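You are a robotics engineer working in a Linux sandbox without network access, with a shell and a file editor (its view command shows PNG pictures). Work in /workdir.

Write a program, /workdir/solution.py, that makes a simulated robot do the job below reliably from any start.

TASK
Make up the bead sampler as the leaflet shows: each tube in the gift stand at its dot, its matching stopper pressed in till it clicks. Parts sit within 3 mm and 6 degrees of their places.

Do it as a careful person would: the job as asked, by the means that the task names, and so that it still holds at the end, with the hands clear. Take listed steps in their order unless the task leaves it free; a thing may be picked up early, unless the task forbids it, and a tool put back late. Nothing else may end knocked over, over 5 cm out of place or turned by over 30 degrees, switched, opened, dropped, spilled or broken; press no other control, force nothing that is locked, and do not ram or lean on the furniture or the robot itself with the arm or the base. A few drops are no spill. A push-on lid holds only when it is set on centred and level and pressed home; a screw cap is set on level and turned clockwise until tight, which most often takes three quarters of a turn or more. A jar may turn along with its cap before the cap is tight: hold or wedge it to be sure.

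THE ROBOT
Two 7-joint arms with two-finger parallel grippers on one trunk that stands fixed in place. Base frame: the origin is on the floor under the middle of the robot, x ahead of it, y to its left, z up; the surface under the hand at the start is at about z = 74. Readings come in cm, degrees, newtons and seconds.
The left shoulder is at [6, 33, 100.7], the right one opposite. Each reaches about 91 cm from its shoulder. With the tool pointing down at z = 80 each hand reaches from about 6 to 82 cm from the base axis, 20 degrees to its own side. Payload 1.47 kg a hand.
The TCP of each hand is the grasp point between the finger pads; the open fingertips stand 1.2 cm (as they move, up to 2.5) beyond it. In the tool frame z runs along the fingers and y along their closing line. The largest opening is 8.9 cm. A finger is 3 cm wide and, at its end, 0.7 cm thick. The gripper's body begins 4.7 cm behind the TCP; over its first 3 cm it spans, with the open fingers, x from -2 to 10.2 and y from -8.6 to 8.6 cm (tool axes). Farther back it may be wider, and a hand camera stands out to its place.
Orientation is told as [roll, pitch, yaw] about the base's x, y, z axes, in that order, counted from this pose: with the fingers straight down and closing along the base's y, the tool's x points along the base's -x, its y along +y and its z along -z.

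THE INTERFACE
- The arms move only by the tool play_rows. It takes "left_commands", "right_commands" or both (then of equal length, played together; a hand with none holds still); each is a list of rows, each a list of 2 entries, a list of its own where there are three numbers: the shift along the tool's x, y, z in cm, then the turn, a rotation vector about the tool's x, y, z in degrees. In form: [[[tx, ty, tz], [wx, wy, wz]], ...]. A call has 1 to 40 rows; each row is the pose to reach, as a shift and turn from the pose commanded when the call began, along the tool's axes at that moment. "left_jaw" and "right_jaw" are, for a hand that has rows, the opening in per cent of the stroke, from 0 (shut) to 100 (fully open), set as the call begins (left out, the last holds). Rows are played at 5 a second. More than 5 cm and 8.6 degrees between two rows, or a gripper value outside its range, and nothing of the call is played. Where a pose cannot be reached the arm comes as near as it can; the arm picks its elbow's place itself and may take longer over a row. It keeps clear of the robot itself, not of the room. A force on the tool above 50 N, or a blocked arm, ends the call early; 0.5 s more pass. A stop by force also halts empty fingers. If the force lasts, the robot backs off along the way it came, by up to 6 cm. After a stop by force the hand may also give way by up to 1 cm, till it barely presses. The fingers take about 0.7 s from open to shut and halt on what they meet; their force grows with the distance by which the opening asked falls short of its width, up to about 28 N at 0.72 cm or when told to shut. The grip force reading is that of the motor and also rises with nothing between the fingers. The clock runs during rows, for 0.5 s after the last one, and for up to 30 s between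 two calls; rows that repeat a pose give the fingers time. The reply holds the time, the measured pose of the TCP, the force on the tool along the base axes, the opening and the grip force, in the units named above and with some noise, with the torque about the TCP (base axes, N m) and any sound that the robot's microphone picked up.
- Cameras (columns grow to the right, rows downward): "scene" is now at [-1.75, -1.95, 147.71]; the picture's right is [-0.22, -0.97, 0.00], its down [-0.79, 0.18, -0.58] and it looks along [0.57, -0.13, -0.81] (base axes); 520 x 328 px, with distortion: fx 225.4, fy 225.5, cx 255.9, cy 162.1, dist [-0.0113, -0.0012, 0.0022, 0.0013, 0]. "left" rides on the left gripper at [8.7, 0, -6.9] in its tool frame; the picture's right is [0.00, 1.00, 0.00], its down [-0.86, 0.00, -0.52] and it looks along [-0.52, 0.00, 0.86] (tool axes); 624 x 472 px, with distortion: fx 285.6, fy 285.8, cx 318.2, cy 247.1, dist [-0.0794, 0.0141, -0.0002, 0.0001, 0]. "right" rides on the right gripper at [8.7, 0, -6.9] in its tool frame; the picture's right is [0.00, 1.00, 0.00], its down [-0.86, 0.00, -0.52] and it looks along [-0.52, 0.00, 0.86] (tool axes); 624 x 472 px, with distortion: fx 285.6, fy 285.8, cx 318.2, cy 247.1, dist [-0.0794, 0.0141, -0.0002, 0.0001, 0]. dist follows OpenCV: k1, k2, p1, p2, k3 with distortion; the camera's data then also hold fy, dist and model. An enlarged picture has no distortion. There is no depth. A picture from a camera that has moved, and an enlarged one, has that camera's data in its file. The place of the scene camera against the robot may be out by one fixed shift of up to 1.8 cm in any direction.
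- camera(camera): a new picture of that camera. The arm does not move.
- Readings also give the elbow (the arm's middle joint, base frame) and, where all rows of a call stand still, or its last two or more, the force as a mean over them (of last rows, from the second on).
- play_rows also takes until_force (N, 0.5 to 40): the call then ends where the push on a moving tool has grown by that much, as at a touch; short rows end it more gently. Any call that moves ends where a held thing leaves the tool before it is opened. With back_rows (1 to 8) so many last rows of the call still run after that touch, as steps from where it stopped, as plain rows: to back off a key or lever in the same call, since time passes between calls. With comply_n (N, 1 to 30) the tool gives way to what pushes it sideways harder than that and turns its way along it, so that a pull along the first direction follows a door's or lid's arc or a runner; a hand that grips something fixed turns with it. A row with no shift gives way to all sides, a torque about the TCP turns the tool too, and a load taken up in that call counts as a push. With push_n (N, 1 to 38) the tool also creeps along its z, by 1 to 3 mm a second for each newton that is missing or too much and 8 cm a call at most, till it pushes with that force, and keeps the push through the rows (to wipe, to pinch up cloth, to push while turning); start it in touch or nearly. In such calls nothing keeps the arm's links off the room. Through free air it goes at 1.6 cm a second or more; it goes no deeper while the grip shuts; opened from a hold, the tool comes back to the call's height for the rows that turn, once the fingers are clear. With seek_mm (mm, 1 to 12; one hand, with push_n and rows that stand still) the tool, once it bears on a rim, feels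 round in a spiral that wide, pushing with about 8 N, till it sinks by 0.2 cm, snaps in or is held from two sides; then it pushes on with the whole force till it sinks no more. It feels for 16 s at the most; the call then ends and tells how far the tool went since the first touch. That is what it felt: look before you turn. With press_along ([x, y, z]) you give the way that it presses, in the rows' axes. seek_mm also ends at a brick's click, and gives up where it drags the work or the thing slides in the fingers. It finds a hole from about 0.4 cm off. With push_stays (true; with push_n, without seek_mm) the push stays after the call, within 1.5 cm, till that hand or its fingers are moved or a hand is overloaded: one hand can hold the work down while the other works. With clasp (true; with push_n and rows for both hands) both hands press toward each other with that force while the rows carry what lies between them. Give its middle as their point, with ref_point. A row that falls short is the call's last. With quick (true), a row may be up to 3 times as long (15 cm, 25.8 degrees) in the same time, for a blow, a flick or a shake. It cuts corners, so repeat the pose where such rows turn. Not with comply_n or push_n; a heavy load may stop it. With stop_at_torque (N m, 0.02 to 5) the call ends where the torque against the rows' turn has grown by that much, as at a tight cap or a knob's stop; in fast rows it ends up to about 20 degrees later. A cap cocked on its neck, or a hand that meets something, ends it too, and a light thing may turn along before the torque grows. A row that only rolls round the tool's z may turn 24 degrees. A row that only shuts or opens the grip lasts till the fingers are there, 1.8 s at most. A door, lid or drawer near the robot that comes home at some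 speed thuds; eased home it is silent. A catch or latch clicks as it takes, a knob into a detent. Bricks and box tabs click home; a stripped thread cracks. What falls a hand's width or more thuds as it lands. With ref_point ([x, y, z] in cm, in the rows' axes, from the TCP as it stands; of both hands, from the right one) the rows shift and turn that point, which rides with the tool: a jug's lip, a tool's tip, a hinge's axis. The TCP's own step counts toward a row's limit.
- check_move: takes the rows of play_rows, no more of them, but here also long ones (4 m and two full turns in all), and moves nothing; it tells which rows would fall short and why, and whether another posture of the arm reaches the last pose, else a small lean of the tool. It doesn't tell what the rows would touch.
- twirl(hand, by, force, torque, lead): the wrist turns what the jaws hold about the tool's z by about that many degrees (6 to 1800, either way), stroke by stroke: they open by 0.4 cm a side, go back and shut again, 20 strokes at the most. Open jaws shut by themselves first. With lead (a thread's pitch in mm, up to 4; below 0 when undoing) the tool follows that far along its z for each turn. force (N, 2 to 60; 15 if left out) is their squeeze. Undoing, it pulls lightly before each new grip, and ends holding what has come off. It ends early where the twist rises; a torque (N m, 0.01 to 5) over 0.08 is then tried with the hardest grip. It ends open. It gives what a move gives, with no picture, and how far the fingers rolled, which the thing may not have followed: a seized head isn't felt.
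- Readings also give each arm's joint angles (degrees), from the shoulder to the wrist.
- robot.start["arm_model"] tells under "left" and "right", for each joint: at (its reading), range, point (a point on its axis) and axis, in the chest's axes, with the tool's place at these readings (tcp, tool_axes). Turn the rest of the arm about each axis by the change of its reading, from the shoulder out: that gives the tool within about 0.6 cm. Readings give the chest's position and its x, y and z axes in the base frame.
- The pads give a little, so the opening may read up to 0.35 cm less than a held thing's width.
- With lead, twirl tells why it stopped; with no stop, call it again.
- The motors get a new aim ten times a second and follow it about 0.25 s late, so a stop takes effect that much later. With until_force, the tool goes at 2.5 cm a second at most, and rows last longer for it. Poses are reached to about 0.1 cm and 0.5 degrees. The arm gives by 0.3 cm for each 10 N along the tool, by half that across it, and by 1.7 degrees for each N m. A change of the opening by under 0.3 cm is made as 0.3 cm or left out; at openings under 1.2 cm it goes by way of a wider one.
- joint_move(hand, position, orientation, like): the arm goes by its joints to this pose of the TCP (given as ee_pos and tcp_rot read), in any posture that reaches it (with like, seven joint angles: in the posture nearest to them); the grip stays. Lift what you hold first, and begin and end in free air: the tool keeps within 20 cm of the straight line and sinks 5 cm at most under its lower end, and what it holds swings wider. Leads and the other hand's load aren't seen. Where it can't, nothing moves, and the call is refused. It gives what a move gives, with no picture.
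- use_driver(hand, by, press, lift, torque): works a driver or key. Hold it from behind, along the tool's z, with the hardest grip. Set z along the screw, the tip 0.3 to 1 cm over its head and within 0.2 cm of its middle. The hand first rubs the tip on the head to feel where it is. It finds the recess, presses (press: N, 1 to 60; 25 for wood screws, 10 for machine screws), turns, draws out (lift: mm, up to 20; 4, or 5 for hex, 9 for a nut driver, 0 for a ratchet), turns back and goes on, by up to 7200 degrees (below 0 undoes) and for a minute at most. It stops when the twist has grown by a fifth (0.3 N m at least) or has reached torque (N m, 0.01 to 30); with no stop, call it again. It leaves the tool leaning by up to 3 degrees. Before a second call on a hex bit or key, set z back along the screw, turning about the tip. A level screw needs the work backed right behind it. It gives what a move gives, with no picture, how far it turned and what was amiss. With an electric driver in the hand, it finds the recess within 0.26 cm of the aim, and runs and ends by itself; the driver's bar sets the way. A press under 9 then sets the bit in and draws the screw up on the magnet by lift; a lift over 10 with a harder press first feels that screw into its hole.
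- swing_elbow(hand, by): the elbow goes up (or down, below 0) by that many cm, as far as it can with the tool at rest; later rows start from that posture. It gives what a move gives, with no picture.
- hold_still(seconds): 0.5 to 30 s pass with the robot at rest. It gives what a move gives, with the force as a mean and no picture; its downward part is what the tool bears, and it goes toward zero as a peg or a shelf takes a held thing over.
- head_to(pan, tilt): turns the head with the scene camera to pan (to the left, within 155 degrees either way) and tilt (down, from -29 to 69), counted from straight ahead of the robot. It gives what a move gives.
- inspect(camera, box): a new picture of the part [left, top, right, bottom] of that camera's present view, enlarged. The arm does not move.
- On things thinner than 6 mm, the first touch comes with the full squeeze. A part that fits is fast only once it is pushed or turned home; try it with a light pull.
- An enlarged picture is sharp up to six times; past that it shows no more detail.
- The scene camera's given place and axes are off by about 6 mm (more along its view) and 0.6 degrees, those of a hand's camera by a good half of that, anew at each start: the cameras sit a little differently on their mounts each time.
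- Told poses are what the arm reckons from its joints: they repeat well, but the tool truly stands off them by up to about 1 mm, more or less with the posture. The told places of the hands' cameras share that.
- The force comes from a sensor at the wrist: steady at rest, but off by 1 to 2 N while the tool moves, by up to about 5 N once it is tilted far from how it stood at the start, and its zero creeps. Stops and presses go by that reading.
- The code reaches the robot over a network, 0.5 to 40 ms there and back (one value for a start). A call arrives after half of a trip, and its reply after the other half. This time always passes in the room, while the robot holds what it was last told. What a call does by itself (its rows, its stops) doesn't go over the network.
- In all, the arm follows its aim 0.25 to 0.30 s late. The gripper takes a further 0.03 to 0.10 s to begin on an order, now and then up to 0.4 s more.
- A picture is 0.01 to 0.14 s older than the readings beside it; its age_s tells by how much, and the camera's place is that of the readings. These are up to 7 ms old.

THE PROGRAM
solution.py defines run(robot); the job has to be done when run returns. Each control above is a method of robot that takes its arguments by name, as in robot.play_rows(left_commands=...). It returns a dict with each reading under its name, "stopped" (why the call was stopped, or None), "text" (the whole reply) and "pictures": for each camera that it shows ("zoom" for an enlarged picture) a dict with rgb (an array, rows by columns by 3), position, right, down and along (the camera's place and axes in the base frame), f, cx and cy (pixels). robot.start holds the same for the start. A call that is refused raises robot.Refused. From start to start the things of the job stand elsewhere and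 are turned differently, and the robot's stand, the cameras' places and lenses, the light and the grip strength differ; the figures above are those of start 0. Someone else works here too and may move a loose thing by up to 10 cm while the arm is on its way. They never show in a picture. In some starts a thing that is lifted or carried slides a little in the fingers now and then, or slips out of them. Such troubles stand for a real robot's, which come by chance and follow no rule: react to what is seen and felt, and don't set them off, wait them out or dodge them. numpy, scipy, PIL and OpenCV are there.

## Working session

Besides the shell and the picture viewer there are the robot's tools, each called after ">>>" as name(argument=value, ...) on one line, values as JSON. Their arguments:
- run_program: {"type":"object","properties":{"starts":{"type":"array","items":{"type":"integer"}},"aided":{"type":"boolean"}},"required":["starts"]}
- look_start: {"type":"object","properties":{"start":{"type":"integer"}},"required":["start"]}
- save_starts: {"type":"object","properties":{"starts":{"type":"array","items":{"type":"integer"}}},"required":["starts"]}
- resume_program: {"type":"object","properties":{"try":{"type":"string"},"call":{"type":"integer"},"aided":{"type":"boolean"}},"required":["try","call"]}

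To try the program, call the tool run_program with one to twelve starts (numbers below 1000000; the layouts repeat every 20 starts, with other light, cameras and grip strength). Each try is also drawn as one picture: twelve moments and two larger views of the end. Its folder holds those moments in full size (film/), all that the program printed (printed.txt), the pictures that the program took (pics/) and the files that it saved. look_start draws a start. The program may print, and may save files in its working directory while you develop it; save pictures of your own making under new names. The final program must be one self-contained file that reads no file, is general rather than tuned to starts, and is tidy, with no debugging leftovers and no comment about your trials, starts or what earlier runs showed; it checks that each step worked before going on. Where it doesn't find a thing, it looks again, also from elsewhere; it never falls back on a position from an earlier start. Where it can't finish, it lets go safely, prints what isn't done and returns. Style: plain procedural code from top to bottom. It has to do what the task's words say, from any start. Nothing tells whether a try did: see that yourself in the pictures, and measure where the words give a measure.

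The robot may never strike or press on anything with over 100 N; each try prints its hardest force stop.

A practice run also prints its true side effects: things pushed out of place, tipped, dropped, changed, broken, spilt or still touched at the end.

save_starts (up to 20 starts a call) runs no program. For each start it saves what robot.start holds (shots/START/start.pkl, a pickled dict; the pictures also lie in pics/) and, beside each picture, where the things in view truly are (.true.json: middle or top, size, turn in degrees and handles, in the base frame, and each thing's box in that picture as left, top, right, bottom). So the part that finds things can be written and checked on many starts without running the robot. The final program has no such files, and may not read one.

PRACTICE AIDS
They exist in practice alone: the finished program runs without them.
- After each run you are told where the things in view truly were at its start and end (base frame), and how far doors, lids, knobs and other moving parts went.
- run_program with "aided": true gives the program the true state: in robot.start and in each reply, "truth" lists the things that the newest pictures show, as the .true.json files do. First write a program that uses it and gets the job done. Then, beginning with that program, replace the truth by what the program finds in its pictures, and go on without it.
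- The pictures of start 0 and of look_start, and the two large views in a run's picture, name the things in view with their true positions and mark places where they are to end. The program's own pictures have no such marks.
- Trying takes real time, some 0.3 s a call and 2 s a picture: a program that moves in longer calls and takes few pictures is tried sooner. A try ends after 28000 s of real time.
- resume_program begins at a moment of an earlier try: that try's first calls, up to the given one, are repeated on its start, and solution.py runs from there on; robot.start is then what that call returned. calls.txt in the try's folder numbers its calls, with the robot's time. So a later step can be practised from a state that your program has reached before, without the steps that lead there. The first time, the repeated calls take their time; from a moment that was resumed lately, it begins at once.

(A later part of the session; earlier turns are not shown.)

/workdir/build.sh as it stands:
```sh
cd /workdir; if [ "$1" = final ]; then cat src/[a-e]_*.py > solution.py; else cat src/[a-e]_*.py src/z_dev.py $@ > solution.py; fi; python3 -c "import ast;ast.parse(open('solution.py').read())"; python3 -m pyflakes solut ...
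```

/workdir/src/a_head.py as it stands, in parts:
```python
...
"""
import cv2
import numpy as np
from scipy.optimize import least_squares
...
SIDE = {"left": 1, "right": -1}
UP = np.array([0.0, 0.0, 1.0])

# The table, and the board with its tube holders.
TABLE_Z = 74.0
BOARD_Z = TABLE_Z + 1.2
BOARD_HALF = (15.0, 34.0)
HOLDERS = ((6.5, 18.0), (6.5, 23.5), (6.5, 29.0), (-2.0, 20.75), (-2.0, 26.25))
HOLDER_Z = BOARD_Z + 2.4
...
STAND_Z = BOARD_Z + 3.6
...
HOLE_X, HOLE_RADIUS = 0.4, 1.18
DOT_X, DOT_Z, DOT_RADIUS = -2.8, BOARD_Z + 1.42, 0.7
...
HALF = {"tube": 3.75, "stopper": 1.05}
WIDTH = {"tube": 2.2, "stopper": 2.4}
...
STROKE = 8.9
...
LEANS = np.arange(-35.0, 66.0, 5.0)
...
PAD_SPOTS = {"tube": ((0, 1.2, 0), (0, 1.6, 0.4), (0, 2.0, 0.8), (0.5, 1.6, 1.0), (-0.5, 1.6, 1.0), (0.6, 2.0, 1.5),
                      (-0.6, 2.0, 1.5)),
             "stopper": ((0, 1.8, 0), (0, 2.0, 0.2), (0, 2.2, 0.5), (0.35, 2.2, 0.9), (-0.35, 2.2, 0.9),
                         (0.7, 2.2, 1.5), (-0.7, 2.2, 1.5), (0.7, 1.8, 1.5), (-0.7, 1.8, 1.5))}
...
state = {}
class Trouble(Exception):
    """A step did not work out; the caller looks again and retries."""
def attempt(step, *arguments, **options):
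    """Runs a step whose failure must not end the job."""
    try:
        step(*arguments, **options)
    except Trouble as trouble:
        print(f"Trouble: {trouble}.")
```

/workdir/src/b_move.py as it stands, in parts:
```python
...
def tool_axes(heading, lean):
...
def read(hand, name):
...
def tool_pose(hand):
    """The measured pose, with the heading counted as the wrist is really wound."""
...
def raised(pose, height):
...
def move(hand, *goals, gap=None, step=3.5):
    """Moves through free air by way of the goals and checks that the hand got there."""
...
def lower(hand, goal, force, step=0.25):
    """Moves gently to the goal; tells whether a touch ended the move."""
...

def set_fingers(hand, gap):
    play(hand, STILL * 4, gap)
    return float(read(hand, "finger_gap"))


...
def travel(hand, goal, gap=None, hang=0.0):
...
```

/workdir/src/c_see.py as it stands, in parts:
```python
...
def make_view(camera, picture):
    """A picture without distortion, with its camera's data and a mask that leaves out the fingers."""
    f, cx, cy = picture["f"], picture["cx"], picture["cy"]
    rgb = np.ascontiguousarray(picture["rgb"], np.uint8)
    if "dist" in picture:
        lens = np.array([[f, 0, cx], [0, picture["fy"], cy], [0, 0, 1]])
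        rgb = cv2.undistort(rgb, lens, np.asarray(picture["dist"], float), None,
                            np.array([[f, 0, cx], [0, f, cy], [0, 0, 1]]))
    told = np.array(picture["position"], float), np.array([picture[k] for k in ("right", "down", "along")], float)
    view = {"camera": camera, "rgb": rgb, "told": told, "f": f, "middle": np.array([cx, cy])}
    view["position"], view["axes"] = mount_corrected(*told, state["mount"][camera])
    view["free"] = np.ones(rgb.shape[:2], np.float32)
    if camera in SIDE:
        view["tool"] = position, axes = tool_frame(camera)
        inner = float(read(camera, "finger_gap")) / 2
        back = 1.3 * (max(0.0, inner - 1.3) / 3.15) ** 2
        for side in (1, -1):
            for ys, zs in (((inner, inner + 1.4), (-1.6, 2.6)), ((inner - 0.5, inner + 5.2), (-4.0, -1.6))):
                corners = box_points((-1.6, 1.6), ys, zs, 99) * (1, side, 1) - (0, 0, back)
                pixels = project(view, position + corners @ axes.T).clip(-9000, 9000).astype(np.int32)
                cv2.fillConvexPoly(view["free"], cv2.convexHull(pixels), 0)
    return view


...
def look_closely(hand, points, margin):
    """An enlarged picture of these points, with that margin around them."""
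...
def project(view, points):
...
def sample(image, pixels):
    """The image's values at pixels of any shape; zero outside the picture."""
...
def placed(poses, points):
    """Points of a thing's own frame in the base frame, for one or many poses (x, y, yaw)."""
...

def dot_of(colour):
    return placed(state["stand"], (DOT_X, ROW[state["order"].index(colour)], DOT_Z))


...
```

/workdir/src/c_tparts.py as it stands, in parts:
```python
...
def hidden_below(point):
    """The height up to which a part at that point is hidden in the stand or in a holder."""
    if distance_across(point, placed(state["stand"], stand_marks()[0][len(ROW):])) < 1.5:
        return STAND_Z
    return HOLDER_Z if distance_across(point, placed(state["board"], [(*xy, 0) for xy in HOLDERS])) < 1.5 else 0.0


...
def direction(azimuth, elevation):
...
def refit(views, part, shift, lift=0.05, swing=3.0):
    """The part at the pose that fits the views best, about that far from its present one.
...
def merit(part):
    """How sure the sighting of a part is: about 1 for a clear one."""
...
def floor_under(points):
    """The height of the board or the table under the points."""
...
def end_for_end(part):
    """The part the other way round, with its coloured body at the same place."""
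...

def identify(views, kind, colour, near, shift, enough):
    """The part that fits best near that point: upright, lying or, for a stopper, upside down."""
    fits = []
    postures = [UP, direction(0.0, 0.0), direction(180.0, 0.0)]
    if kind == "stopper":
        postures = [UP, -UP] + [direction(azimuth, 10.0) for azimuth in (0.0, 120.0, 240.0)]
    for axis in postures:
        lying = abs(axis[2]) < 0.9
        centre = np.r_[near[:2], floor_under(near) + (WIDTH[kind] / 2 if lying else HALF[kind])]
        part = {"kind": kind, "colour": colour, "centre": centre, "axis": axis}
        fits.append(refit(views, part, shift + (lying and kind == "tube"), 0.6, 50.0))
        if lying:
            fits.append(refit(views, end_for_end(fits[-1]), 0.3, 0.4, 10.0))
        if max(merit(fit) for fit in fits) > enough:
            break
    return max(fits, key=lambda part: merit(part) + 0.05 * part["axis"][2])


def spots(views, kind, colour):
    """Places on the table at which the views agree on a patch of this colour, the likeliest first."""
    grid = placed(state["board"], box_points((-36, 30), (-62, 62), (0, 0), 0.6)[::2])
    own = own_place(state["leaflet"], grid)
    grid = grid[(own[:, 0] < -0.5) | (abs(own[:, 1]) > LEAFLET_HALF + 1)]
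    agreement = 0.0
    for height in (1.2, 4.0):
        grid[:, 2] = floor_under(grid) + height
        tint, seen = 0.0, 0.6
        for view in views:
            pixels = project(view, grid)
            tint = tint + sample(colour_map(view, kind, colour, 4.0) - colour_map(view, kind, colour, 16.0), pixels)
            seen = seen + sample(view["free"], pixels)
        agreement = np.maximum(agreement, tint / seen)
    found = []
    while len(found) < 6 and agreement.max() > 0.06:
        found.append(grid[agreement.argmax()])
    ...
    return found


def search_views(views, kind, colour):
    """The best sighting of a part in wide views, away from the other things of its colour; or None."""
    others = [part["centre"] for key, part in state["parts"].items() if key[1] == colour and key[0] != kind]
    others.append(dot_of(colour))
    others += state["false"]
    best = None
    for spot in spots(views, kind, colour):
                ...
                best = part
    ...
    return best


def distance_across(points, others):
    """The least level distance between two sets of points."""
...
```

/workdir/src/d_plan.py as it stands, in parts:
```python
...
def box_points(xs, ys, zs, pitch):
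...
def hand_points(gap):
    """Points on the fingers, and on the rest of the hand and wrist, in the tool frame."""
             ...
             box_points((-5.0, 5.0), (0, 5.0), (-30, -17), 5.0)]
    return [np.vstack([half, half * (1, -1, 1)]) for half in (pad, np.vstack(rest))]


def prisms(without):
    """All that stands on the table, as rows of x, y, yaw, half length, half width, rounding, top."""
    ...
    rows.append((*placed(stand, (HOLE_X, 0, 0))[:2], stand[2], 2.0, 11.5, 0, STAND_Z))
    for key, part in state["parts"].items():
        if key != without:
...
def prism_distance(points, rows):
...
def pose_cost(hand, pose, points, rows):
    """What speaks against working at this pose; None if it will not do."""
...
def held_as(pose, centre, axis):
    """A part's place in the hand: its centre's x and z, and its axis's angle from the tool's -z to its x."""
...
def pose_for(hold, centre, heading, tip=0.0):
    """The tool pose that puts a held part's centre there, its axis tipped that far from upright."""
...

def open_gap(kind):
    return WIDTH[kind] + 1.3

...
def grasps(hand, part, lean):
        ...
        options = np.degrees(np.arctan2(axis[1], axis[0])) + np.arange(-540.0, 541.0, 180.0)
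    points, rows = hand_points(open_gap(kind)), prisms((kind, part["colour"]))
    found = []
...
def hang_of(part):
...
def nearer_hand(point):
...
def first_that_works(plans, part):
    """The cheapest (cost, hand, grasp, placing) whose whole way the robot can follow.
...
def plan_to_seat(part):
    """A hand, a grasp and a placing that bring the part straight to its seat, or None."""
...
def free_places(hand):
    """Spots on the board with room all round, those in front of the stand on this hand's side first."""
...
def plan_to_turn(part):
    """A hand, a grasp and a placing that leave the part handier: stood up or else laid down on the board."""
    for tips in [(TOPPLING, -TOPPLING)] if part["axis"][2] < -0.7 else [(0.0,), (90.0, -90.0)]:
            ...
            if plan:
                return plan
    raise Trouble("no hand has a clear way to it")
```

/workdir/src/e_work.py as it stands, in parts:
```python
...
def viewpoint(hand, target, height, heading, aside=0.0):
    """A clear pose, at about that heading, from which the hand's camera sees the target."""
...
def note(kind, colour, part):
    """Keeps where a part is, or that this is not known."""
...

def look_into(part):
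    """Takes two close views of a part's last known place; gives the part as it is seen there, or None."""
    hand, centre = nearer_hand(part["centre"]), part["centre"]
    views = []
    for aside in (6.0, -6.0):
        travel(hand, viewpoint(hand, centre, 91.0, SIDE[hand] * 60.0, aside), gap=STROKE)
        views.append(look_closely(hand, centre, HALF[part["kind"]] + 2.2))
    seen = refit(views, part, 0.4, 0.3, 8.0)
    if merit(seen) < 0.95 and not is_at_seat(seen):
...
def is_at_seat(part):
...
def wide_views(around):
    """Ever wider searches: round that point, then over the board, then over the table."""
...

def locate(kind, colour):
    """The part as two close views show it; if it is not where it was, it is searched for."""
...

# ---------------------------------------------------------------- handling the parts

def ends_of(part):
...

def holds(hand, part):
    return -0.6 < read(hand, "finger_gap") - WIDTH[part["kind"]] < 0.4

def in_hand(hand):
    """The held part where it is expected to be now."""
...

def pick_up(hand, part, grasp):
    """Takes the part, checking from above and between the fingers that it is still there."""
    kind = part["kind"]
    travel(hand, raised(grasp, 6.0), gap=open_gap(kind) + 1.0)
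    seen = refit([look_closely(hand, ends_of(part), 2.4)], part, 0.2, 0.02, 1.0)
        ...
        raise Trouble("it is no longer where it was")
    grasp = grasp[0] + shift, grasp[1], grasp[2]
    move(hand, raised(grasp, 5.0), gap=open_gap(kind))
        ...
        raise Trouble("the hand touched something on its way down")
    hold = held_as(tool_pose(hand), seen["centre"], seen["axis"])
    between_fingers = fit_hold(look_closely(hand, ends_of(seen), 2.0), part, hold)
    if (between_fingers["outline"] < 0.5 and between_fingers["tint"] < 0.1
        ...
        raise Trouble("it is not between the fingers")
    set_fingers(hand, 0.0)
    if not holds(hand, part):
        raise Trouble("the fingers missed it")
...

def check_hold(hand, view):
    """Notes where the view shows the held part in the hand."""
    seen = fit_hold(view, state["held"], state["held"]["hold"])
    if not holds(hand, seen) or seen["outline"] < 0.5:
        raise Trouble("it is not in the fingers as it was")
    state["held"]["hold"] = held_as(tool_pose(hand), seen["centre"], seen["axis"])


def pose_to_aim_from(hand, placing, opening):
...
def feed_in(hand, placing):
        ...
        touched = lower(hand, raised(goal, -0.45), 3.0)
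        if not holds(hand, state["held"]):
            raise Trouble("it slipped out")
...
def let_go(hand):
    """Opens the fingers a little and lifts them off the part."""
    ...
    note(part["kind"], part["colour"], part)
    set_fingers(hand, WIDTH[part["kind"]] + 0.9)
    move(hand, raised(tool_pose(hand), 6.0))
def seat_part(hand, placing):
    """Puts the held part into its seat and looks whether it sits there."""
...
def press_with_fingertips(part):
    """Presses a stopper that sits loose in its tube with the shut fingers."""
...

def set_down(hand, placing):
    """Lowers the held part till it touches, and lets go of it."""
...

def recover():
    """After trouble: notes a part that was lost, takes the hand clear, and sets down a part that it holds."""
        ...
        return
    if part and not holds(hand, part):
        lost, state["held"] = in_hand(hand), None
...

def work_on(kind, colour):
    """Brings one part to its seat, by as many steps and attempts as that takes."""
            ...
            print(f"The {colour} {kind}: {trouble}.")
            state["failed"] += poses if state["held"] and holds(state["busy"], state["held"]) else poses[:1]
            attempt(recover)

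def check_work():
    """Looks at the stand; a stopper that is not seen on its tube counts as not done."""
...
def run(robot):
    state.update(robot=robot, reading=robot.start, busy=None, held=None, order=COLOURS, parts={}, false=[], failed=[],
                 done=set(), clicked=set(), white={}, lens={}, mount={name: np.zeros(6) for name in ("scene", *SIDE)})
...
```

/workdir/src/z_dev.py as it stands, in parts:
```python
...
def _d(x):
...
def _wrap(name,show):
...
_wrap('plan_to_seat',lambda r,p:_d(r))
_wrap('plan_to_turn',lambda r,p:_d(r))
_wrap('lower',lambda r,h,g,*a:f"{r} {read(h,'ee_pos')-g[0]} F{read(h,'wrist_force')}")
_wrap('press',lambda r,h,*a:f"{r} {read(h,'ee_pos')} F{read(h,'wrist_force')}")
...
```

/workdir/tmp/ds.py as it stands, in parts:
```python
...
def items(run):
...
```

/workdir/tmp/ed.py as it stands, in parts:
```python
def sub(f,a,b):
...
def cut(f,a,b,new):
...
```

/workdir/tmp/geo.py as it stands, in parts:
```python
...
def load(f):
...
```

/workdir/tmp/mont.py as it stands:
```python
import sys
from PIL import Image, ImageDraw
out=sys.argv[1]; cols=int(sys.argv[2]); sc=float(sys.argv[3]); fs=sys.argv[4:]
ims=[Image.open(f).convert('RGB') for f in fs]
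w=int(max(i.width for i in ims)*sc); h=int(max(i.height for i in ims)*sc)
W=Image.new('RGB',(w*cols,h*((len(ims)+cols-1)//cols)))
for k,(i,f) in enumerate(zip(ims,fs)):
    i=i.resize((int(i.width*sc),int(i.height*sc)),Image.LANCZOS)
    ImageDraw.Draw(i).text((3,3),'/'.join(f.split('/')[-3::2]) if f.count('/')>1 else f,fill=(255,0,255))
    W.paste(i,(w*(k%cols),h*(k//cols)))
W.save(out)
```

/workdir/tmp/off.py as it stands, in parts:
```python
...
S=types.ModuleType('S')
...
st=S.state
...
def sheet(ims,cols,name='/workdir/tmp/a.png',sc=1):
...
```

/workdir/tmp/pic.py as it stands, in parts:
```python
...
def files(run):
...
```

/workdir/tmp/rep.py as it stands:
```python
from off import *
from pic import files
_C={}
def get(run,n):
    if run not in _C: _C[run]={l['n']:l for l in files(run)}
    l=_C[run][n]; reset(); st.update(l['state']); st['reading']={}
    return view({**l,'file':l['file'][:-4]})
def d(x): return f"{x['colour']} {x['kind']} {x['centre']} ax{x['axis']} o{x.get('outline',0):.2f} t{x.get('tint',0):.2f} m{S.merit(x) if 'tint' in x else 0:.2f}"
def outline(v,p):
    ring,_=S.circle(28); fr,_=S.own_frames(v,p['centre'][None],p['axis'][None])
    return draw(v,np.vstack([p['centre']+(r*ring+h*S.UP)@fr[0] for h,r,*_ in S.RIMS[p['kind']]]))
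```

View /workdir/tmp/a.png

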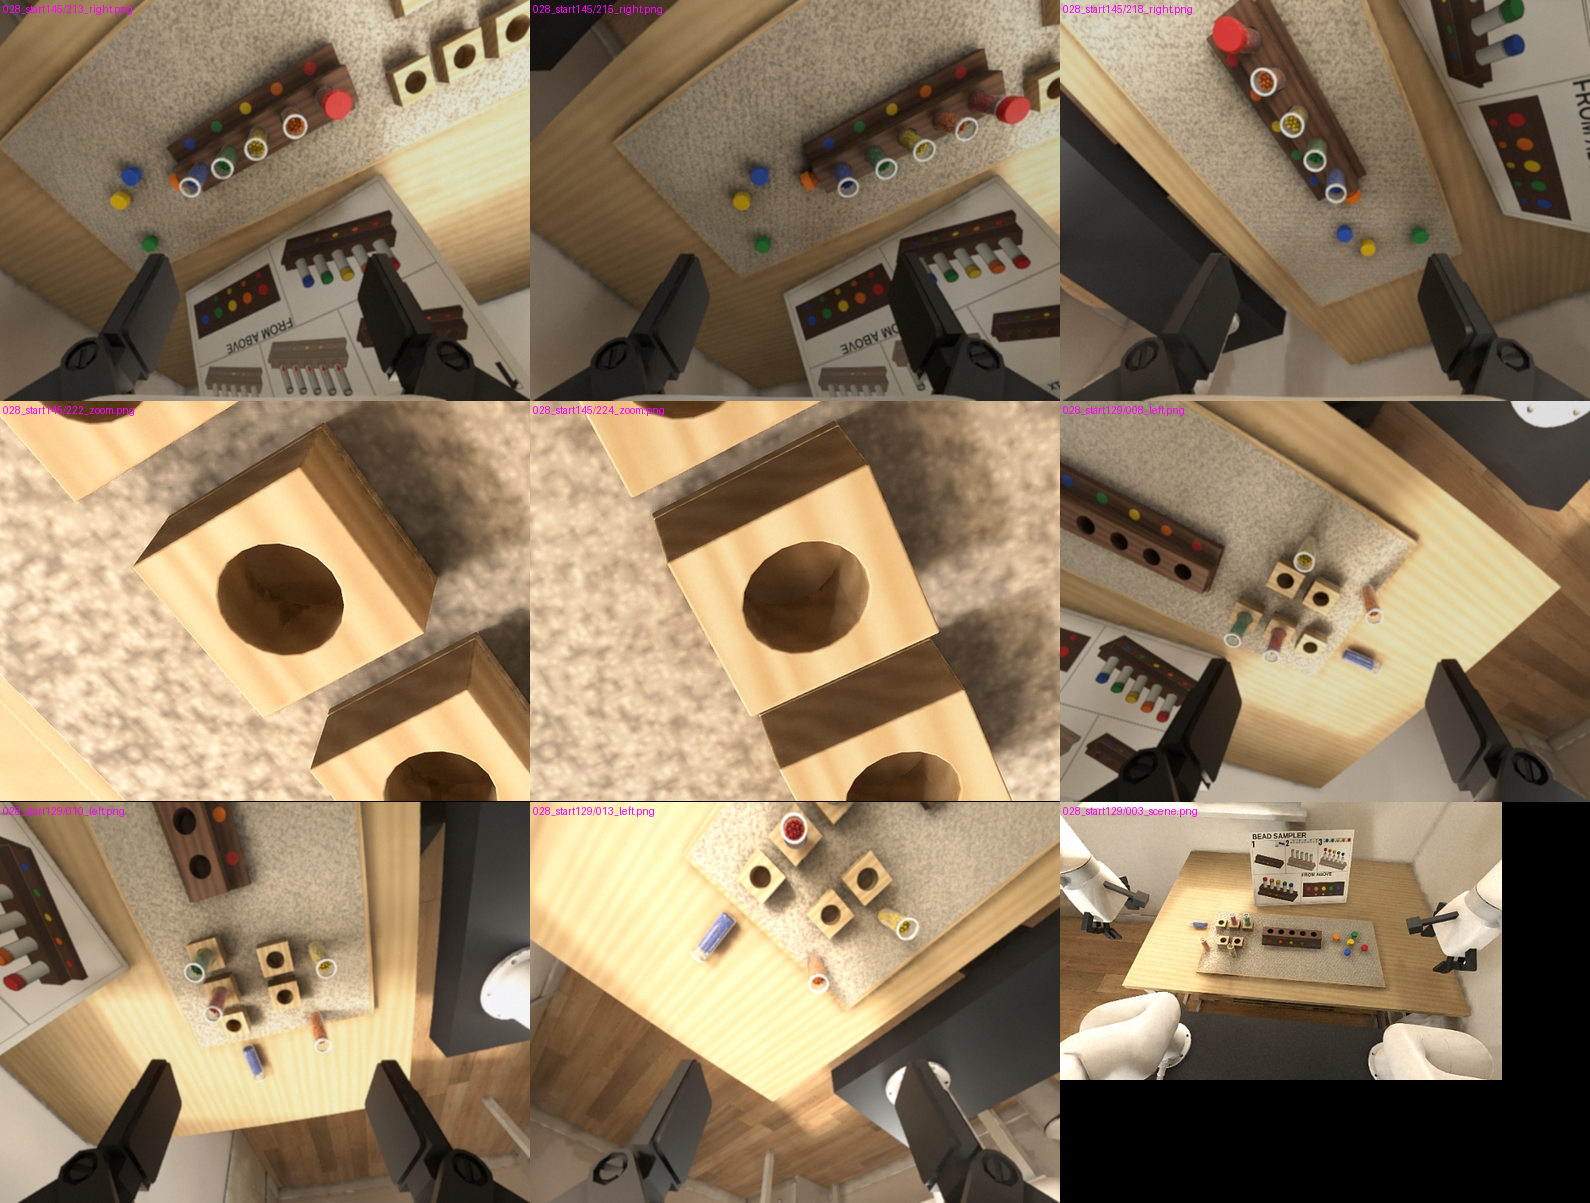

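```bash
cd /workdir/tmp && cat > t20.py <<'E'
from rep import *
ims=[]
for run in ('028_start129','028_start127','026_start121'):
    from pic import files
    L=[l for l in files(run) if l['hand']!='scene'][:14]
    get(run,[l for l in files(run)][16]['n']); b=st['board'].copy(); m=dict(st['mount'])
    xs,ys=np.meshgrid(np.arange(70,-45,-.25),np.arange(75,-75,-.25),indexing='ij'); P=S.placed(b,np.stack([xs,ys,0*xs+74],-1).reshape(-1,3))
    acc=[]
    for l in L:
        v=get(run,l['n']); px=S.project(v,P); w=S.sample(v['free'],px); c=S.sample(v['rgb'].astype(np.float32),px); c[w<.99]=np.nan; acc.append(c.astype(np.float16))
    im=np.nan_to_num(np.nanmedian(np.array(acc,np.float32),0)).reshape(*xs.shape,3).astype(np.uint8)
    for g in range(-70,71,10):
        cv2.putText(im,str(g),(int((75-g)*4)-8,455),0,.35,(255,255,0)); cv2.line(im,(int((75-g)*4),435),(int((75-g)*4),445),(255,255,0))
        cv2.putText(im,str(g),(12,int((70-g)*4)+4),0,.35,(255,255,0)); cv2.line(im,(0,int((70-g)*4)),(10,int((70-g)*4)),(255,255,0))
    ims.append(im); print(b)
Image.fromarray(np.hstack(ims)).save('a.png')
E
python3 t20.py 2>&1 | grep -v Warn
```

```text
  im=np.nan_to_num(np.nanmedian(np.array(acc,np.float32),0)).reshape(*xs.shape,3).astype(np.uint8)
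[45.   -1.9   0.33]
[ 65.13 -12.07  -0.26]
[55.09 -1.98 -0.14]
```

View /workdir/tmp/a.png

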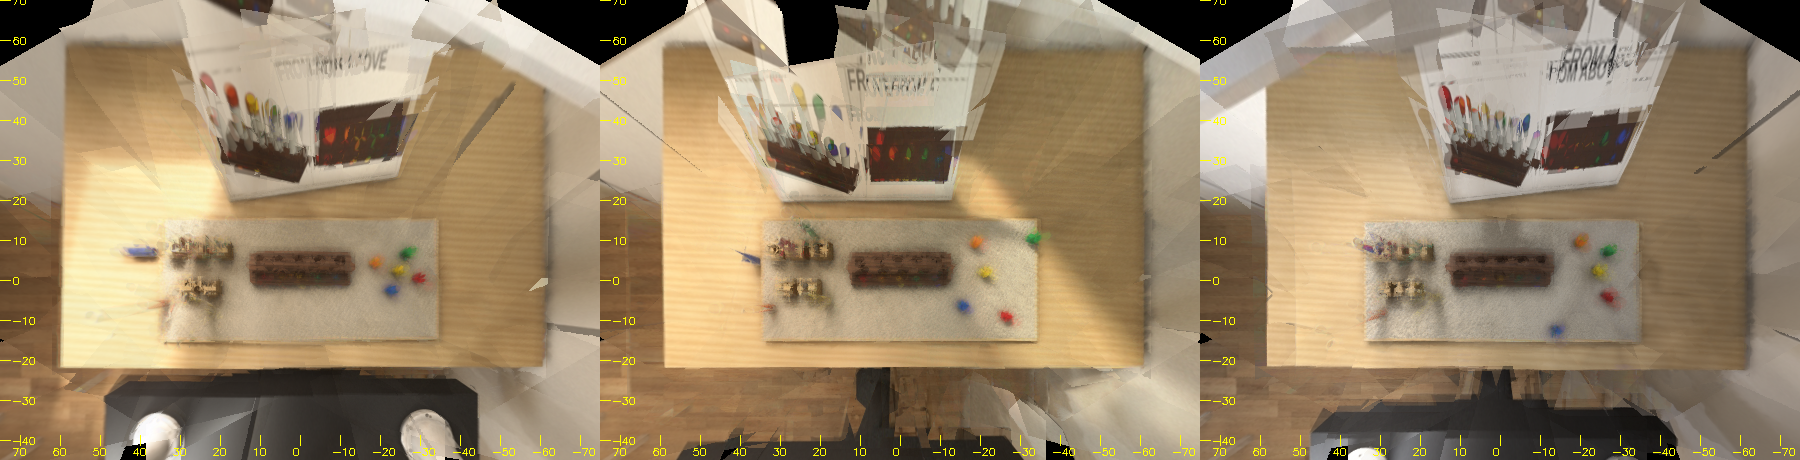

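```bash
cd /workdir && for r in 028_start145 026_start124 026_start125 021_start115 021_start113; do for n in $(grep 'stop play_rows.*left the tool' runs/$r/printed.txt | sed 's/.*#\([0-9]*\) stop.*/\1/'); do grep -A1 "^#$n " runs/$r/joints.txt | sed 's/ j\[.*\] g/ g/' | tr '\n' ' '; echo; done; done
```

```text
#173 play_ right n13 ([ 48.31 -13.58  91.01], -111.90, 0.20) g0.00 #174 play_ right n13 ([ 27.95 -34.99 103.9 ], -90.00, -0.10) g0.00 
#220 play_ right n14 ([ 59.03 -34.73  91.03], -90.10, 0.00) g0.00 #221 play_ right n13 ([ 27.98 -34.98 103.95], -90.10, 0.00) g0.00 
#234 play_ right n17 ([ 59.02 -36.89  91.06], -47.77, -9.10) g0.00 #235 play_ right n13 ([ 27.99 -34.98 103.99], -90.10, -0.20) g0.00 
#104 play_ left n14 ([43.86  5.37 94.44], 90.00, -0.10) g0.00 #105 play_ left n15 ([ 29.97  41.98 104.  ], 90.00, -0.10) g0.00 
#128 play_ left n11 ([46.81 -0.29 94.53], 89.90, -0.40) g0.00 #129 play_ left n17 ([ 30.01  41.98 104.05], 89.90, -0.10) g0.00 
#91 play_ right n12 ([ 57.92 -12.12  93.72], -90.00, 0.20) g0.00 #92 play_ right n15 ([ 27.95 -34.94 103.96], -90.00, 0.30) g0.00 
#119 play_ right n19 ([67.67 -8.86 90.55], -150.70, 0.00) g0.00 #120 play_ right n18 ([ 27.97 -34.95 103.94], -90.20, 0.00) g0.00 
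#214 play_ right n13 ([ 57.73 -21.24  91.01], -90.30, -0.40) g0.00 #215 play_ right n14 ([ 27.95 -35.   103.99], -90.20, 0.00) g0.00 
#311 play_ right n12 ([ 55.02 -29.07  90.96], -86.40, -0.20) g0.00 #312 play_ right n12 ([ 27.99 -35.02 103.95], -89.90, 0.20) g0.00 
#877 play_ right n2 ([ 47.28 -23.66  79.74], -89.90, 0.60) g0.00 #878 play_ right n5 ([ 47.28 -23.66  83.9 ], -89.90, 0.70) g0.00 
#878 play_ right n5 ([ 47.28 -23.66  83.9 ], -89.90, 0.70) g0.00 #879 play_ right n12 ([ 27.91 -34.9  104.01], -90.10, -0.10) g0.00 
#1043 play_ right n11 ([ 44.68 -26.49  86.97], -90.30, 0.50) g0.00 #1044 play_ right n2 ([ 44.74 -26.48  90.06], -90.30, 0.60) g0.00 
```

```bash
cd /workdir && PYTHONPATH=tmp python3 - <<'E'
from ed import *
# --- constants
sub('src/a_head.py','''TABLE_Z = 74.0
''','''TABLE_Z = 74.0
TABLE_SPAN = ((-22.0, 34.0), (-60.0, 60.0))
''')
sub('src/a_head.py','# The table, and the board with its tube holders.','# The table and the tube holders, in the frame of the board.')
sub('src/c_tparts.py','box_points((-36, 30), (-62, 62), (0, 0), 0.6)','box_points(*TABLE_SPAN, (0, 0), 0.6)')
# --- finger retreat
sub('src/c_see.py','''        inner = float(read(camera, "finger_gap")) / 2
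        back = 1.3 * (max(0.0, inner - 1.3) / 3.15) ** 2
''','''        gap = float(read(camera, "finger_gap"))
        inner, back = gap / 2, retreat(gap)
''')
sub('src/b_move.py','''def set_fingers(hand, gap):''','''def retreat(gap):
    """How far the fingertips draw back as they open to that gap."""
    return 1.3 * (max(0.0, gap - 2.6) / (STROKE - 2.6)) ** 2


def set_fingers(hand, gap):''')
sub('src/d_plan.py','''    return [np.vstack([half, half * (1, -1, 1)]) for half in (pad, np.vstack(rest))]''','''    return [np.vstack([half, half * (1, -1, 1)]) for half in (pad - retreat(gap - 1.3) * UP, np.vstack(rest))]''')
# --- fixtures
cut('src/d_plan.py','def prisms(without):','    for key, part in state["parts"].items():','''def fixtures():
    """The holders and the stand, as rows of x, y, yaw, half length, half width, rounding, top."""
    stand = state["stand"]
    rows = [(*holder[:2], state["board"][2], 2.0, 2.0, 0, HOLDER_Z) for holder in holders()]
    return rows + [(*stand, 3.9, 11.5, 0, DOT_Z), (*placed(stand, (HOLE_X, 0, 0))[:2], stand[2], 2.0, 11.5, 0, STAND_Z)]


def prisms(without):
    """All that stands on the table but for one part, as such rows."""
    rows = fixtures()
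''')
sub('src/c_tparts.py','placed(state["board"], [(*xy, 0) for xy in HOLDERS])','holders()')
sub('src/c_see.py','''def dot_of(colour):''','''def holders():
    return placed(state["board"], [(*holder, HOLDER_Z) for holder in HOLDERS])


def dot_of(colour):''')
cut('src/c_tparts.py','def identify(','def spots(','''def levels_near(point):
    """The heights of all that a part near the point may rest on, the lowest first."""
    tops = {row[6] for row in fixtures() if prism_distance(point[None] * (1, 1, 0), np.array([row])) < 0.8}
    return [float(floor_under(point))] + sorted(tops)


def identify(views, kind, colour, near, shift, enough):
    """The part that fits best near that point: upright, lying or, for a stopper, upside down."""
    fits = []
    postures = [UP, direction(0.0, 0.0), direction(180.0, 0.0)]
    if kind == "stopper":
        postures = [UP, -UP] + [direction(azimuth, 10.0) for azimuth in (0.0, 120.0, 240.0)]
    for level, axis in itertools.product(levels_near(near), postures):
        lying = abs(axis[2]) < 0.9
        if level > BOARD_Z and kind == "tube" and not lying:
            continue
        centre = np.r_[near[:2], level + (WIDTH[kind] / 2 if lying else HALF[kind])]
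        part = {"kind": kind, "colour": colour, "centre": centre, "axis": axis}
        fits.append(refit(views, part, shift + (lying and kind == "tube"), 0.6, 50.0))
        if lying:
            fits.append(refit(views, end_for_end(fits[-1]), 0.3, 0.4, 10.0))
        if max(merit(fit) for fit in fits) > enough:
            break
    return max(fits, key=lambda part: merit(part) + 0.05 * part["axis"][2])


''')
sub('src/a_head.py','import cv2\n','import itertools\n\nimport cv2\n')
sub('src/c_tparts.py','''def search_views(views, kind, colour):
    """The best sighting of a part in wide views, away from the other things of its colour; or None."""''','''def search_views(views, kind, colour, ruled_out=()):
    """The best sighting of a part in wide views, away from the things that look like it; or None."""''')
sub('src/c_tparts.py','''    others.append(dot_of(colour))
    others += state["false"]
''','''    others += [dot_of(colour), *ruled_out, *(holders() if kind == "stopper" else ())]
''')
sub('src/e_work.py','false=[], ','')
# --- locate
cut('src/e_work.py','def look_into(part):','    seen = refit(views, part, 0.4','''def look_into(part):
    """Takes two close views of a part's last known place; gives the part as it is seen there, or None."""
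    hand, centre = nearer_hand(part["centre"]), part["centre"]
    views = []
    for aside in (6.0, -6.0):
        travel(hand, viewpoint(hand, centre, 91.0, SIDE[hand] * 60.0, aside), gap=STROKE)
        views.append(look_closely(hand, centre, HALF[part["kind"]] + 2.2))
''')
cut('src/e_work.py','def locate(kind, colour):','# ---------------------------------------------------------------- handling','''def hunt(kind, colour, around, ruled_out):
    """Searches for a part and checks each sighting from close by; gives the part or None."""
    for views in wide_views(around):
        for _ in range(3):
            guess = search_views(views, kind, colour, ruled_out)
            if not guess:
                break
            part = attempt(look_into, guess)
            if part:
                return part
            ruled_out = [*ruled_out, guess["centre"]]
    return None


def locate(kind, colour, setbacks):
    """The part as two close views show it.

    It is searched for if it is not where it was, or if what was taken for it has brought three setbacks there."""
    last = state["parts"].get((kind, colour))
    doubted = [place for place in setbacks if sum(distance_across(place, [other]) < 1.5 for other in setbacks) >= 3]
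    in_doubt = last and doubted and distance_across(last["centre"], doubted) < 1.5
    part = last and not in_doubt and attempt(look_into, last)
    if not part:
        note(kind, colour, None)
        part = hunt(kind, colour, last and last["centre"], doubted) or in_doubt and attempt(look_into, last)
    note(kind, colour, part)
    return part


''')
sub('src/a_head.py','''    """Runs a step whose failure must not end the job."""
    try:
        step(*arguments, **options)
    except Trouble as trouble:
        print(f"Trouble: {trouble}.")
''','''    """Runs a step whose failure must not end the job; gives its result, or None."""
    try:
        return step(*arguments, **options)
    except Trouble as trouble:
        print(f"Trouble: {trouble}.")
        return None
''')
# --- holding
cut('src/e_work.py','def holds(hand, part):','def in_hand','''def holds(hand):
    return read(hand, "finger_gap") > 1.0


''')
sub('src/e_work.py','not holds(hand, seen)','not holds(hand)')
sub('src/e_work.py','not holds(hand, state["held"])','not holds(hand)')
sub('src/e_work.py','part and not holds(hand, part)','part and not holds(hand)')
sub('src/e_work.py','holds(state["busy"], state["held"])','holds(state["busy"])')
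sub('src/e_work.py','''def pick_up(hand, part, grasp):''','''def reach_for(hand, grasp, span):
    move(hand, raised(grasp, 5.0), gap=open_gap(span))
    if lower(hand, grasp, 3.0, 0.5) and read(hand, "ee_pos")[2] > grasp[0][2] + 0.3:
        raise Trouble("the hand touched something on its way down")


def shut_on(hand, part, hold, span):
    if not -0.6 < set_fingers(hand, 0.0) - span < 0.4:
        set_fingers(hand, open_gap(span))
        raise Trouble("the fingers missed it")
    state["held"] = {**part, "hold": hold}


def pick_up(hand, part, grasp):''')
sub('src/e_work.py','''    kind = part["kind"]
    travel(hand, raised(grasp, 6.0), gap=open_gap(kind) + 1.0)''','''    width = WIDTH[part["kind"]]
    travel(hand, raised(grasp, 6.0), gap=open_gap(width) + 1.0)''')
cut('src/e_work.py','    grasp = grasp[0] + shift, grasp[1], grasp[2]','    hold = held_as(tool_pose(hand), seen["centre"], seen["axis"])\n    between','''    reach_for(hand, (grasp[0] + shift, *grasp[1:]), width)
''')
cut('src/e_work.py','''    set_fingers(hand, 0.0)
    if not holds(hand, part):''','def check_hold','''    shut_on(hand, part, hold, width)


def pick_up_by_ends(hand, part, grasp):
    travel(hand, raised(grasp, 6.0), gap=open_gap(2 * HALF[part["kind"]]))
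    reach_for(hand, grasp, 2 * HALF[part["kind"]])
    shut_on(hand, part, held_as(grasp, part["centre"], UP), 2 * HALF[part["kind"]])


''')
sub('src/d_plan.py','''def open_gap(kind):
    return WIDTH[kind] + 1.3''','''def open_gap(span):
    return span + 1.3''')
sub('src/d_plan.py','hand_points(open_gap(kind))','hand_points(open_gap(WIDTH[kind]))')
sub('src/e_work.py','set_fingers(hand, WIDTH[part["kind"]] + 0.9)','set_fingers(hand, read(hand, "finger_gap") + 0.95)')
cut('src/e_work.py','def set_down(hand, placing):','def recover','''def set_down(hand, placing, by_sight=True):
    """Lowers the held part till it touches, and lets go of it; by feel alone if it is not seen as expected."""
    part = state["held"]
    tip = part["hold"][2] - placing[2]
    centre = placing[0] + tool_axes(*placing[1:]) @ (part["hold"][0], 0.0, part["hold"][1])
    travel(hand, raised(placing, 4.0), hang=hang_of(part))
    if by_sight and attempt(check_hold, hand, look_closely(hand, ends_of(in_hand(hand)), 2.0)):
        placing = pose_for(part["hold"], centre, placing[1], tip)
        move(hand, raised(placing, 1.2))
    lower(hand, raised(placing, -1.5), 2.5)
    let_go(hand)


''')
sub('src/e_work.py','''    """Notes where the view shows the held part in the hand."""''','''    """Notes where the view shows the held part in the hand, and gives it as seen."""''')
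sub('src/e_work.py','''    state["held"]["hold"] = held_as(tool_pose(hand), seen["centre"], seen["axis"])
''','''    state["held"]["hold"] = held_as(tool_pose(hand), seen["centre"], seen["axis"])
    return seen
''')
sub('src/d_plan.py','''                return plan
    raise Trouble("no hand has a clear way to it")
''','''                return plan
    return None


def plan_by_ends(part):
    """A hand, a grasp and a placing that take a lying part by its two ends to a free spot, or None."""
    kind, axis = part["kind"], part["axis"]
    span = 2 * HALF[kind]
    points, rows = hand_points(open_gap(span)), prisms((kind, part["colour"]))
    plans = []
    for hand in SIDE if abs(axis[2]) < 0.5 else ():
        shifts = [spot + WIDTH[kind] / 2 * UP - part["centre"] for spot in free_places(hand)]
        along = np.degrees(np.arctan2(axis[1], axis[0])) + np.arange(-450.0, 451.0, 180.0)
        for heading, lean, (across, depth, extra) in itertools.product(along, LEANS[::2], PAD_SPOTS["stopper"]):
            grasp = part["centre"] - tool_axes(heading, lean) @ (across, 0.0, depth - retreat(span)), heading, lean
            grasp_cost = pose_cost(hand, grasp, points, rows)
            for shift in shifts if grasp_cost is not None else ():
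                placing = grasp[0] + shift, heading, lean
                cost = pose_cost(hand, placing, points, rows)
                if cost is not None:
                    plans.append((grasp_cost + cost + extra + abs(lean) / 20, hand, grasp, placing))
                    break
    return first_that_works(plans, part)
''')
sub('src/d_plan.py','''stood up or else laid down on the board."""''','''stood up or else laid down; or None."""''')
cut('src/e_work.py','def work_on(kind, colour):','def check_work','''def advance(part, poses):
    """Takes the part to its seat, or else a step towards that; poses gets the grasp and the placing."""
    plan = plan_to_seat(part)
    if plan:
        hand, *poses[:] = plan
        pick_up(hand, part, poses[0])
        seat_part(hand, poses[1])
        return
    plan = plan_to_turn(part)
    if plan:
        hand, *poses[:] = plan
        pick_up(hand, part, poses[0])
        set_down(hand, poses[1])
        return
    plan = plan_by_ends(part)
    if not plan:
        raise Trouble("no hand has a clear way to it")
    hand, *poses[:] = plan
    pick_up_by_ends(hand, part, poses[0])
    set_down(hand, poses[1], by_sight=False)


def work_on(kind, colour):
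    """Brings one part to its seat, by as many steps and attempts as that takes."""
    key, setbacks = (kind, colour), []
    for _ in range(10):
        part, poses = None, []
        try:
            if state["held"]:
                recover()
            part = locate(kind, colour, setbacks)
            if not part:
                print(f"The {colour} {kind} is not to be found.")
                return
            if is_at_seat(part):
                if kind == "stopper" and key not in state["clicked"]:
                    press_with_fingertips(part)
                state["done"].add(key)
            else:
                state["clicked"].discard(key)
                advance(part, poses)
            if key in state["done"]:
                return
        except Trouble as trouble:
            print(f"The {colour} {kind}: {trouble}.")
            setbacks += [part["centre"]] if part and not state["held"] else []
            state["failed"] += poses if state["held"] and holds(state["busy"]) else poses[:1]
            attempt(recover)


''')
sub('src/z_dev.py',"_wrap('plan_to_turn',lambda r,p:_d(r))","_wrap('plan_to_turn',lambda r,p:_d(r))\n_wrap('plan_by_ends',lambda r,p:_d(r))")
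E
sh build.sh; python3 -m pyflakes --version; sed -n '172,177p' runs/028_start145/calls.txt; python3 tmp/mkres.py 028_start145 175 'work_on("stopper","orange")' after
```

```text
172 271.9 s play_rows
173 274.1 s play_rows
174 277.3 s play_rows
175 278.0 s joint_move
176 281.4 s play_rows
177 281.5 s inspect
state of 177 right None 6
python3.13: No module named pyflakes
```

>>> resume_program(try="028_start145", call=175)

```text
start 145: the program ran to its end; ended at 365 s after 51 calls; force stops 0; side effects: none; picture: runs/029_start145/film.png
truly, at the start (base frame, cm): red bead tube middle [51.5, 16.5, 79.2], turned -90.0 degrees; orange bead tube middle [35.2, 21.6, 78.9], turned 57.0 degrees; yellow bead tube middle [37.9, 8.6, 78.9], turned -81.0 degrees; green bead tube middle [51.5, 11.0, 79.2], turned -90.0 degrees; blue bead tube middle [51.5, 22.0, 79.2], turned -90.0 degrees; red stopper middle [34.6, -36.1, 76.2], turned 162.0 degrees; orange stopper middle [48.3, -24.2, 76.2], turned 35.0 degrees; yellow stopper middle [46.0, -29.8, 76.2], turned 149.0 degrees; green stopper middle [54.2, -31.8, 76.2], turned 44.0 degrees; blue stopper middle [44.1, -25.4, 76.2], turned -90.0 degrees; walnut gift stand middle [47.5, -7.0, 77.0], turned -90.0 degrees; cream project board middle [45.0, -7.0, 75.8], turned -90.0 degrees; leaflet middle [74.5, -14.5, 87.3], turned -82.0 degrees
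truly, at the end (base frame, cm): red bead tube middle [48.0, 1.4, 79.7], turned -88.0 degrees; orange bead tube middle [48.0, -2.7, 79.7], turned 55.0 degrees; yellow bead tube middle [48.1, -7.1, 79.7], turned -81.0 degrees; green bead tube middle [48.1, -11.1, 79.7], turned -90.0 degrees; blue bead tube middle [48.1, -15.4, 79.7], turned -90.0 degrees; red stopper middle [48.0, 1.4, 83.7], turned 165.0 degrees; orange stopper middle [48.1, -19.7, 76.4], turned -3.0 degrees; yellow stopper middle [46.0, -29.8, 76.2], turned 149.0 degrees; green stopper middle [54.2, -31.8, 76.2], turned 44.0 degrees; blue stopper middle [44.1, -25.4, 76.2], turned -90.0 degrees; walnut gift stand middle [47.5, -7.0, 77.0], turned -90.0 degrees; cream project board middle [45.0, -7.0, 75.8], turned -90.0 degrees; leaflet middle [74.5, -14.5, 87.3], turned -82.0 degrees
```

```bash
cd /workdir && grep -v '^ *$' runs/029_start145/printed.txt | cut -c1-200 | head -50
```

```text
  #179 284s look_into None [4.6]
  #185 296s search_views None [2.1]
  #193 310s search_views orange stopper [ 48.16 -19.77  76.4 ] ax[0. 0. 1.] o0.63 t0.78 m0.66 [0.5]
  #197 316s look_into None [2.0]
  #197 316s search_views None [0.1]
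  #207 334s search_views None [0.5]
  #215 346s search_views None [1.5]
  #226 365s search_views None [1.6]
The orange stopper is not to be found.
cpu 14 mem 319
```

```bash
cd /workdir/tmp && cat > t21.py <<'E'
from rep import *
import pic
def files2(run):
    L=pickle.load(open(f'/workdir/runs/{run}/log.pkl','rb'))
    F=sorted(glob.glob(f'/workdir/runs/{run}/pics/*.png'),key=lambda f:int(os.path.basename(f).split('_')[0]))
    F=[f for f in F if not os.path.basename(f).startswith('000')]
    for l,f in zip(L,F[-len(L):]): l['file']=f
    return L
import rep; rep.files=files2
if __name__=='__main__':
    run='029_start145'
    A=pickle.load(open(f'/workdir/runs/{run}/fits.pkl','rb'))
    for name,by,n,a,r in A:
        if n==[195,197] or (isinstance(n,list) and max(n)<186 and min(n)>180 and abs(r['centre'][1]+19.7)<3): print(by,n,d(r))
    ims=[get(run,n)['rgb'] for n in (195,197)]
    sheet(ims,2)
E
python3 t21.py
```

```text
identify [183, 185, 181] orange stopper [ 48.37 -20.09  75.97] ax[0. 0. 1.] o0.29 t0.54 m0.11
identify [183, 185, 181] orange stopper [ 48.36 -20.03  76.44] ax[-0. -0. -1.] o0.31 t0.65 m0.16
identify [183, 185, 181] orange stopper [ 48.27 -20.04  76.25] ax[ 0.54 -0.83  0.12] o0.29 t0.55 m0.12
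identify [183, 185, 181] orange stopper [ 48.39 -20.08  76.53] ax[-0.5   0.87  0.03] o0.29 t0.62 m0.12
identify [183, 185, 181] orange stopper [ 48.61 -20.13  76.37] ax[-0.84  0.54  0.12] o0.36 t0.58 m0.21
identify [183, 185, 181] orange stopper [ 48.3  -20.14  76.32] ax[ 0.46 -0.89 -0.  ] o0.29 t0.54 m0.11
identify [183, 185, 181] orange stopper [ 48.64 -20.15  76.34] ax[-0.83  0.55  0.11] o0.36 t0.57 m0.21
identify [183, 185, 181] orange stopper [ 48.31 -20.14  76.31] ax[ 0.45 -0.89 -0.  ] o0.29 t0.54 m0.11
look_into [195, 197] orange stopper [ 48.28 -19.91  76.1 ] ax[0. 0. 1.] o0.31 t0.43 m0.12
identify [195, 197] orange stopper [ 48.69 -20.08  75.35] ax[0. 0. 1.] o0.31 t0.41 m0.12
identify [195, 197] orange stopper [ 48.71 -20.13  76.04] ax[-0. -0. -1.] o0.27 t0.46 m0.08
identify [195, 197] orange stopper [ 48.37 -20.43  76.38] ax[0.03 0.99 0.14] o0.40 t0.51 m0.25
identify [195, 197] orange stopper [ 48.46 -20.    76.2 ] ax[-0.16 -0.96  0.21] o0.39 t0.49 m0.24
identify [195, 197] orange stopper [ 48.36 -20.43  76.38] ax[0.03 0.99 0.14] o0.40 t0.51 m0.25
identify [195, 197] orange stopper [ 48.46 -20.    76.22] ax[-0.16 -0.96  0.21] o0.40 t0.49 m0.24
identify [195, 197] orange stopper [ 48.46 -20.    76.22] ax[-0.16 -0.96  0.21] o0.40 t0.49 m0.24
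identify [195, 197] orange stopper [ 48.35 -20.36  76.44] ax[-0.05  0.99  0.14] o0.38 t0.51 m0.22
look_into [195, 197] orange stopper [ 48.38 -20.42  76.38] ax[0.01 0.99 0.15] o0.39 t0.51 m0.24
```

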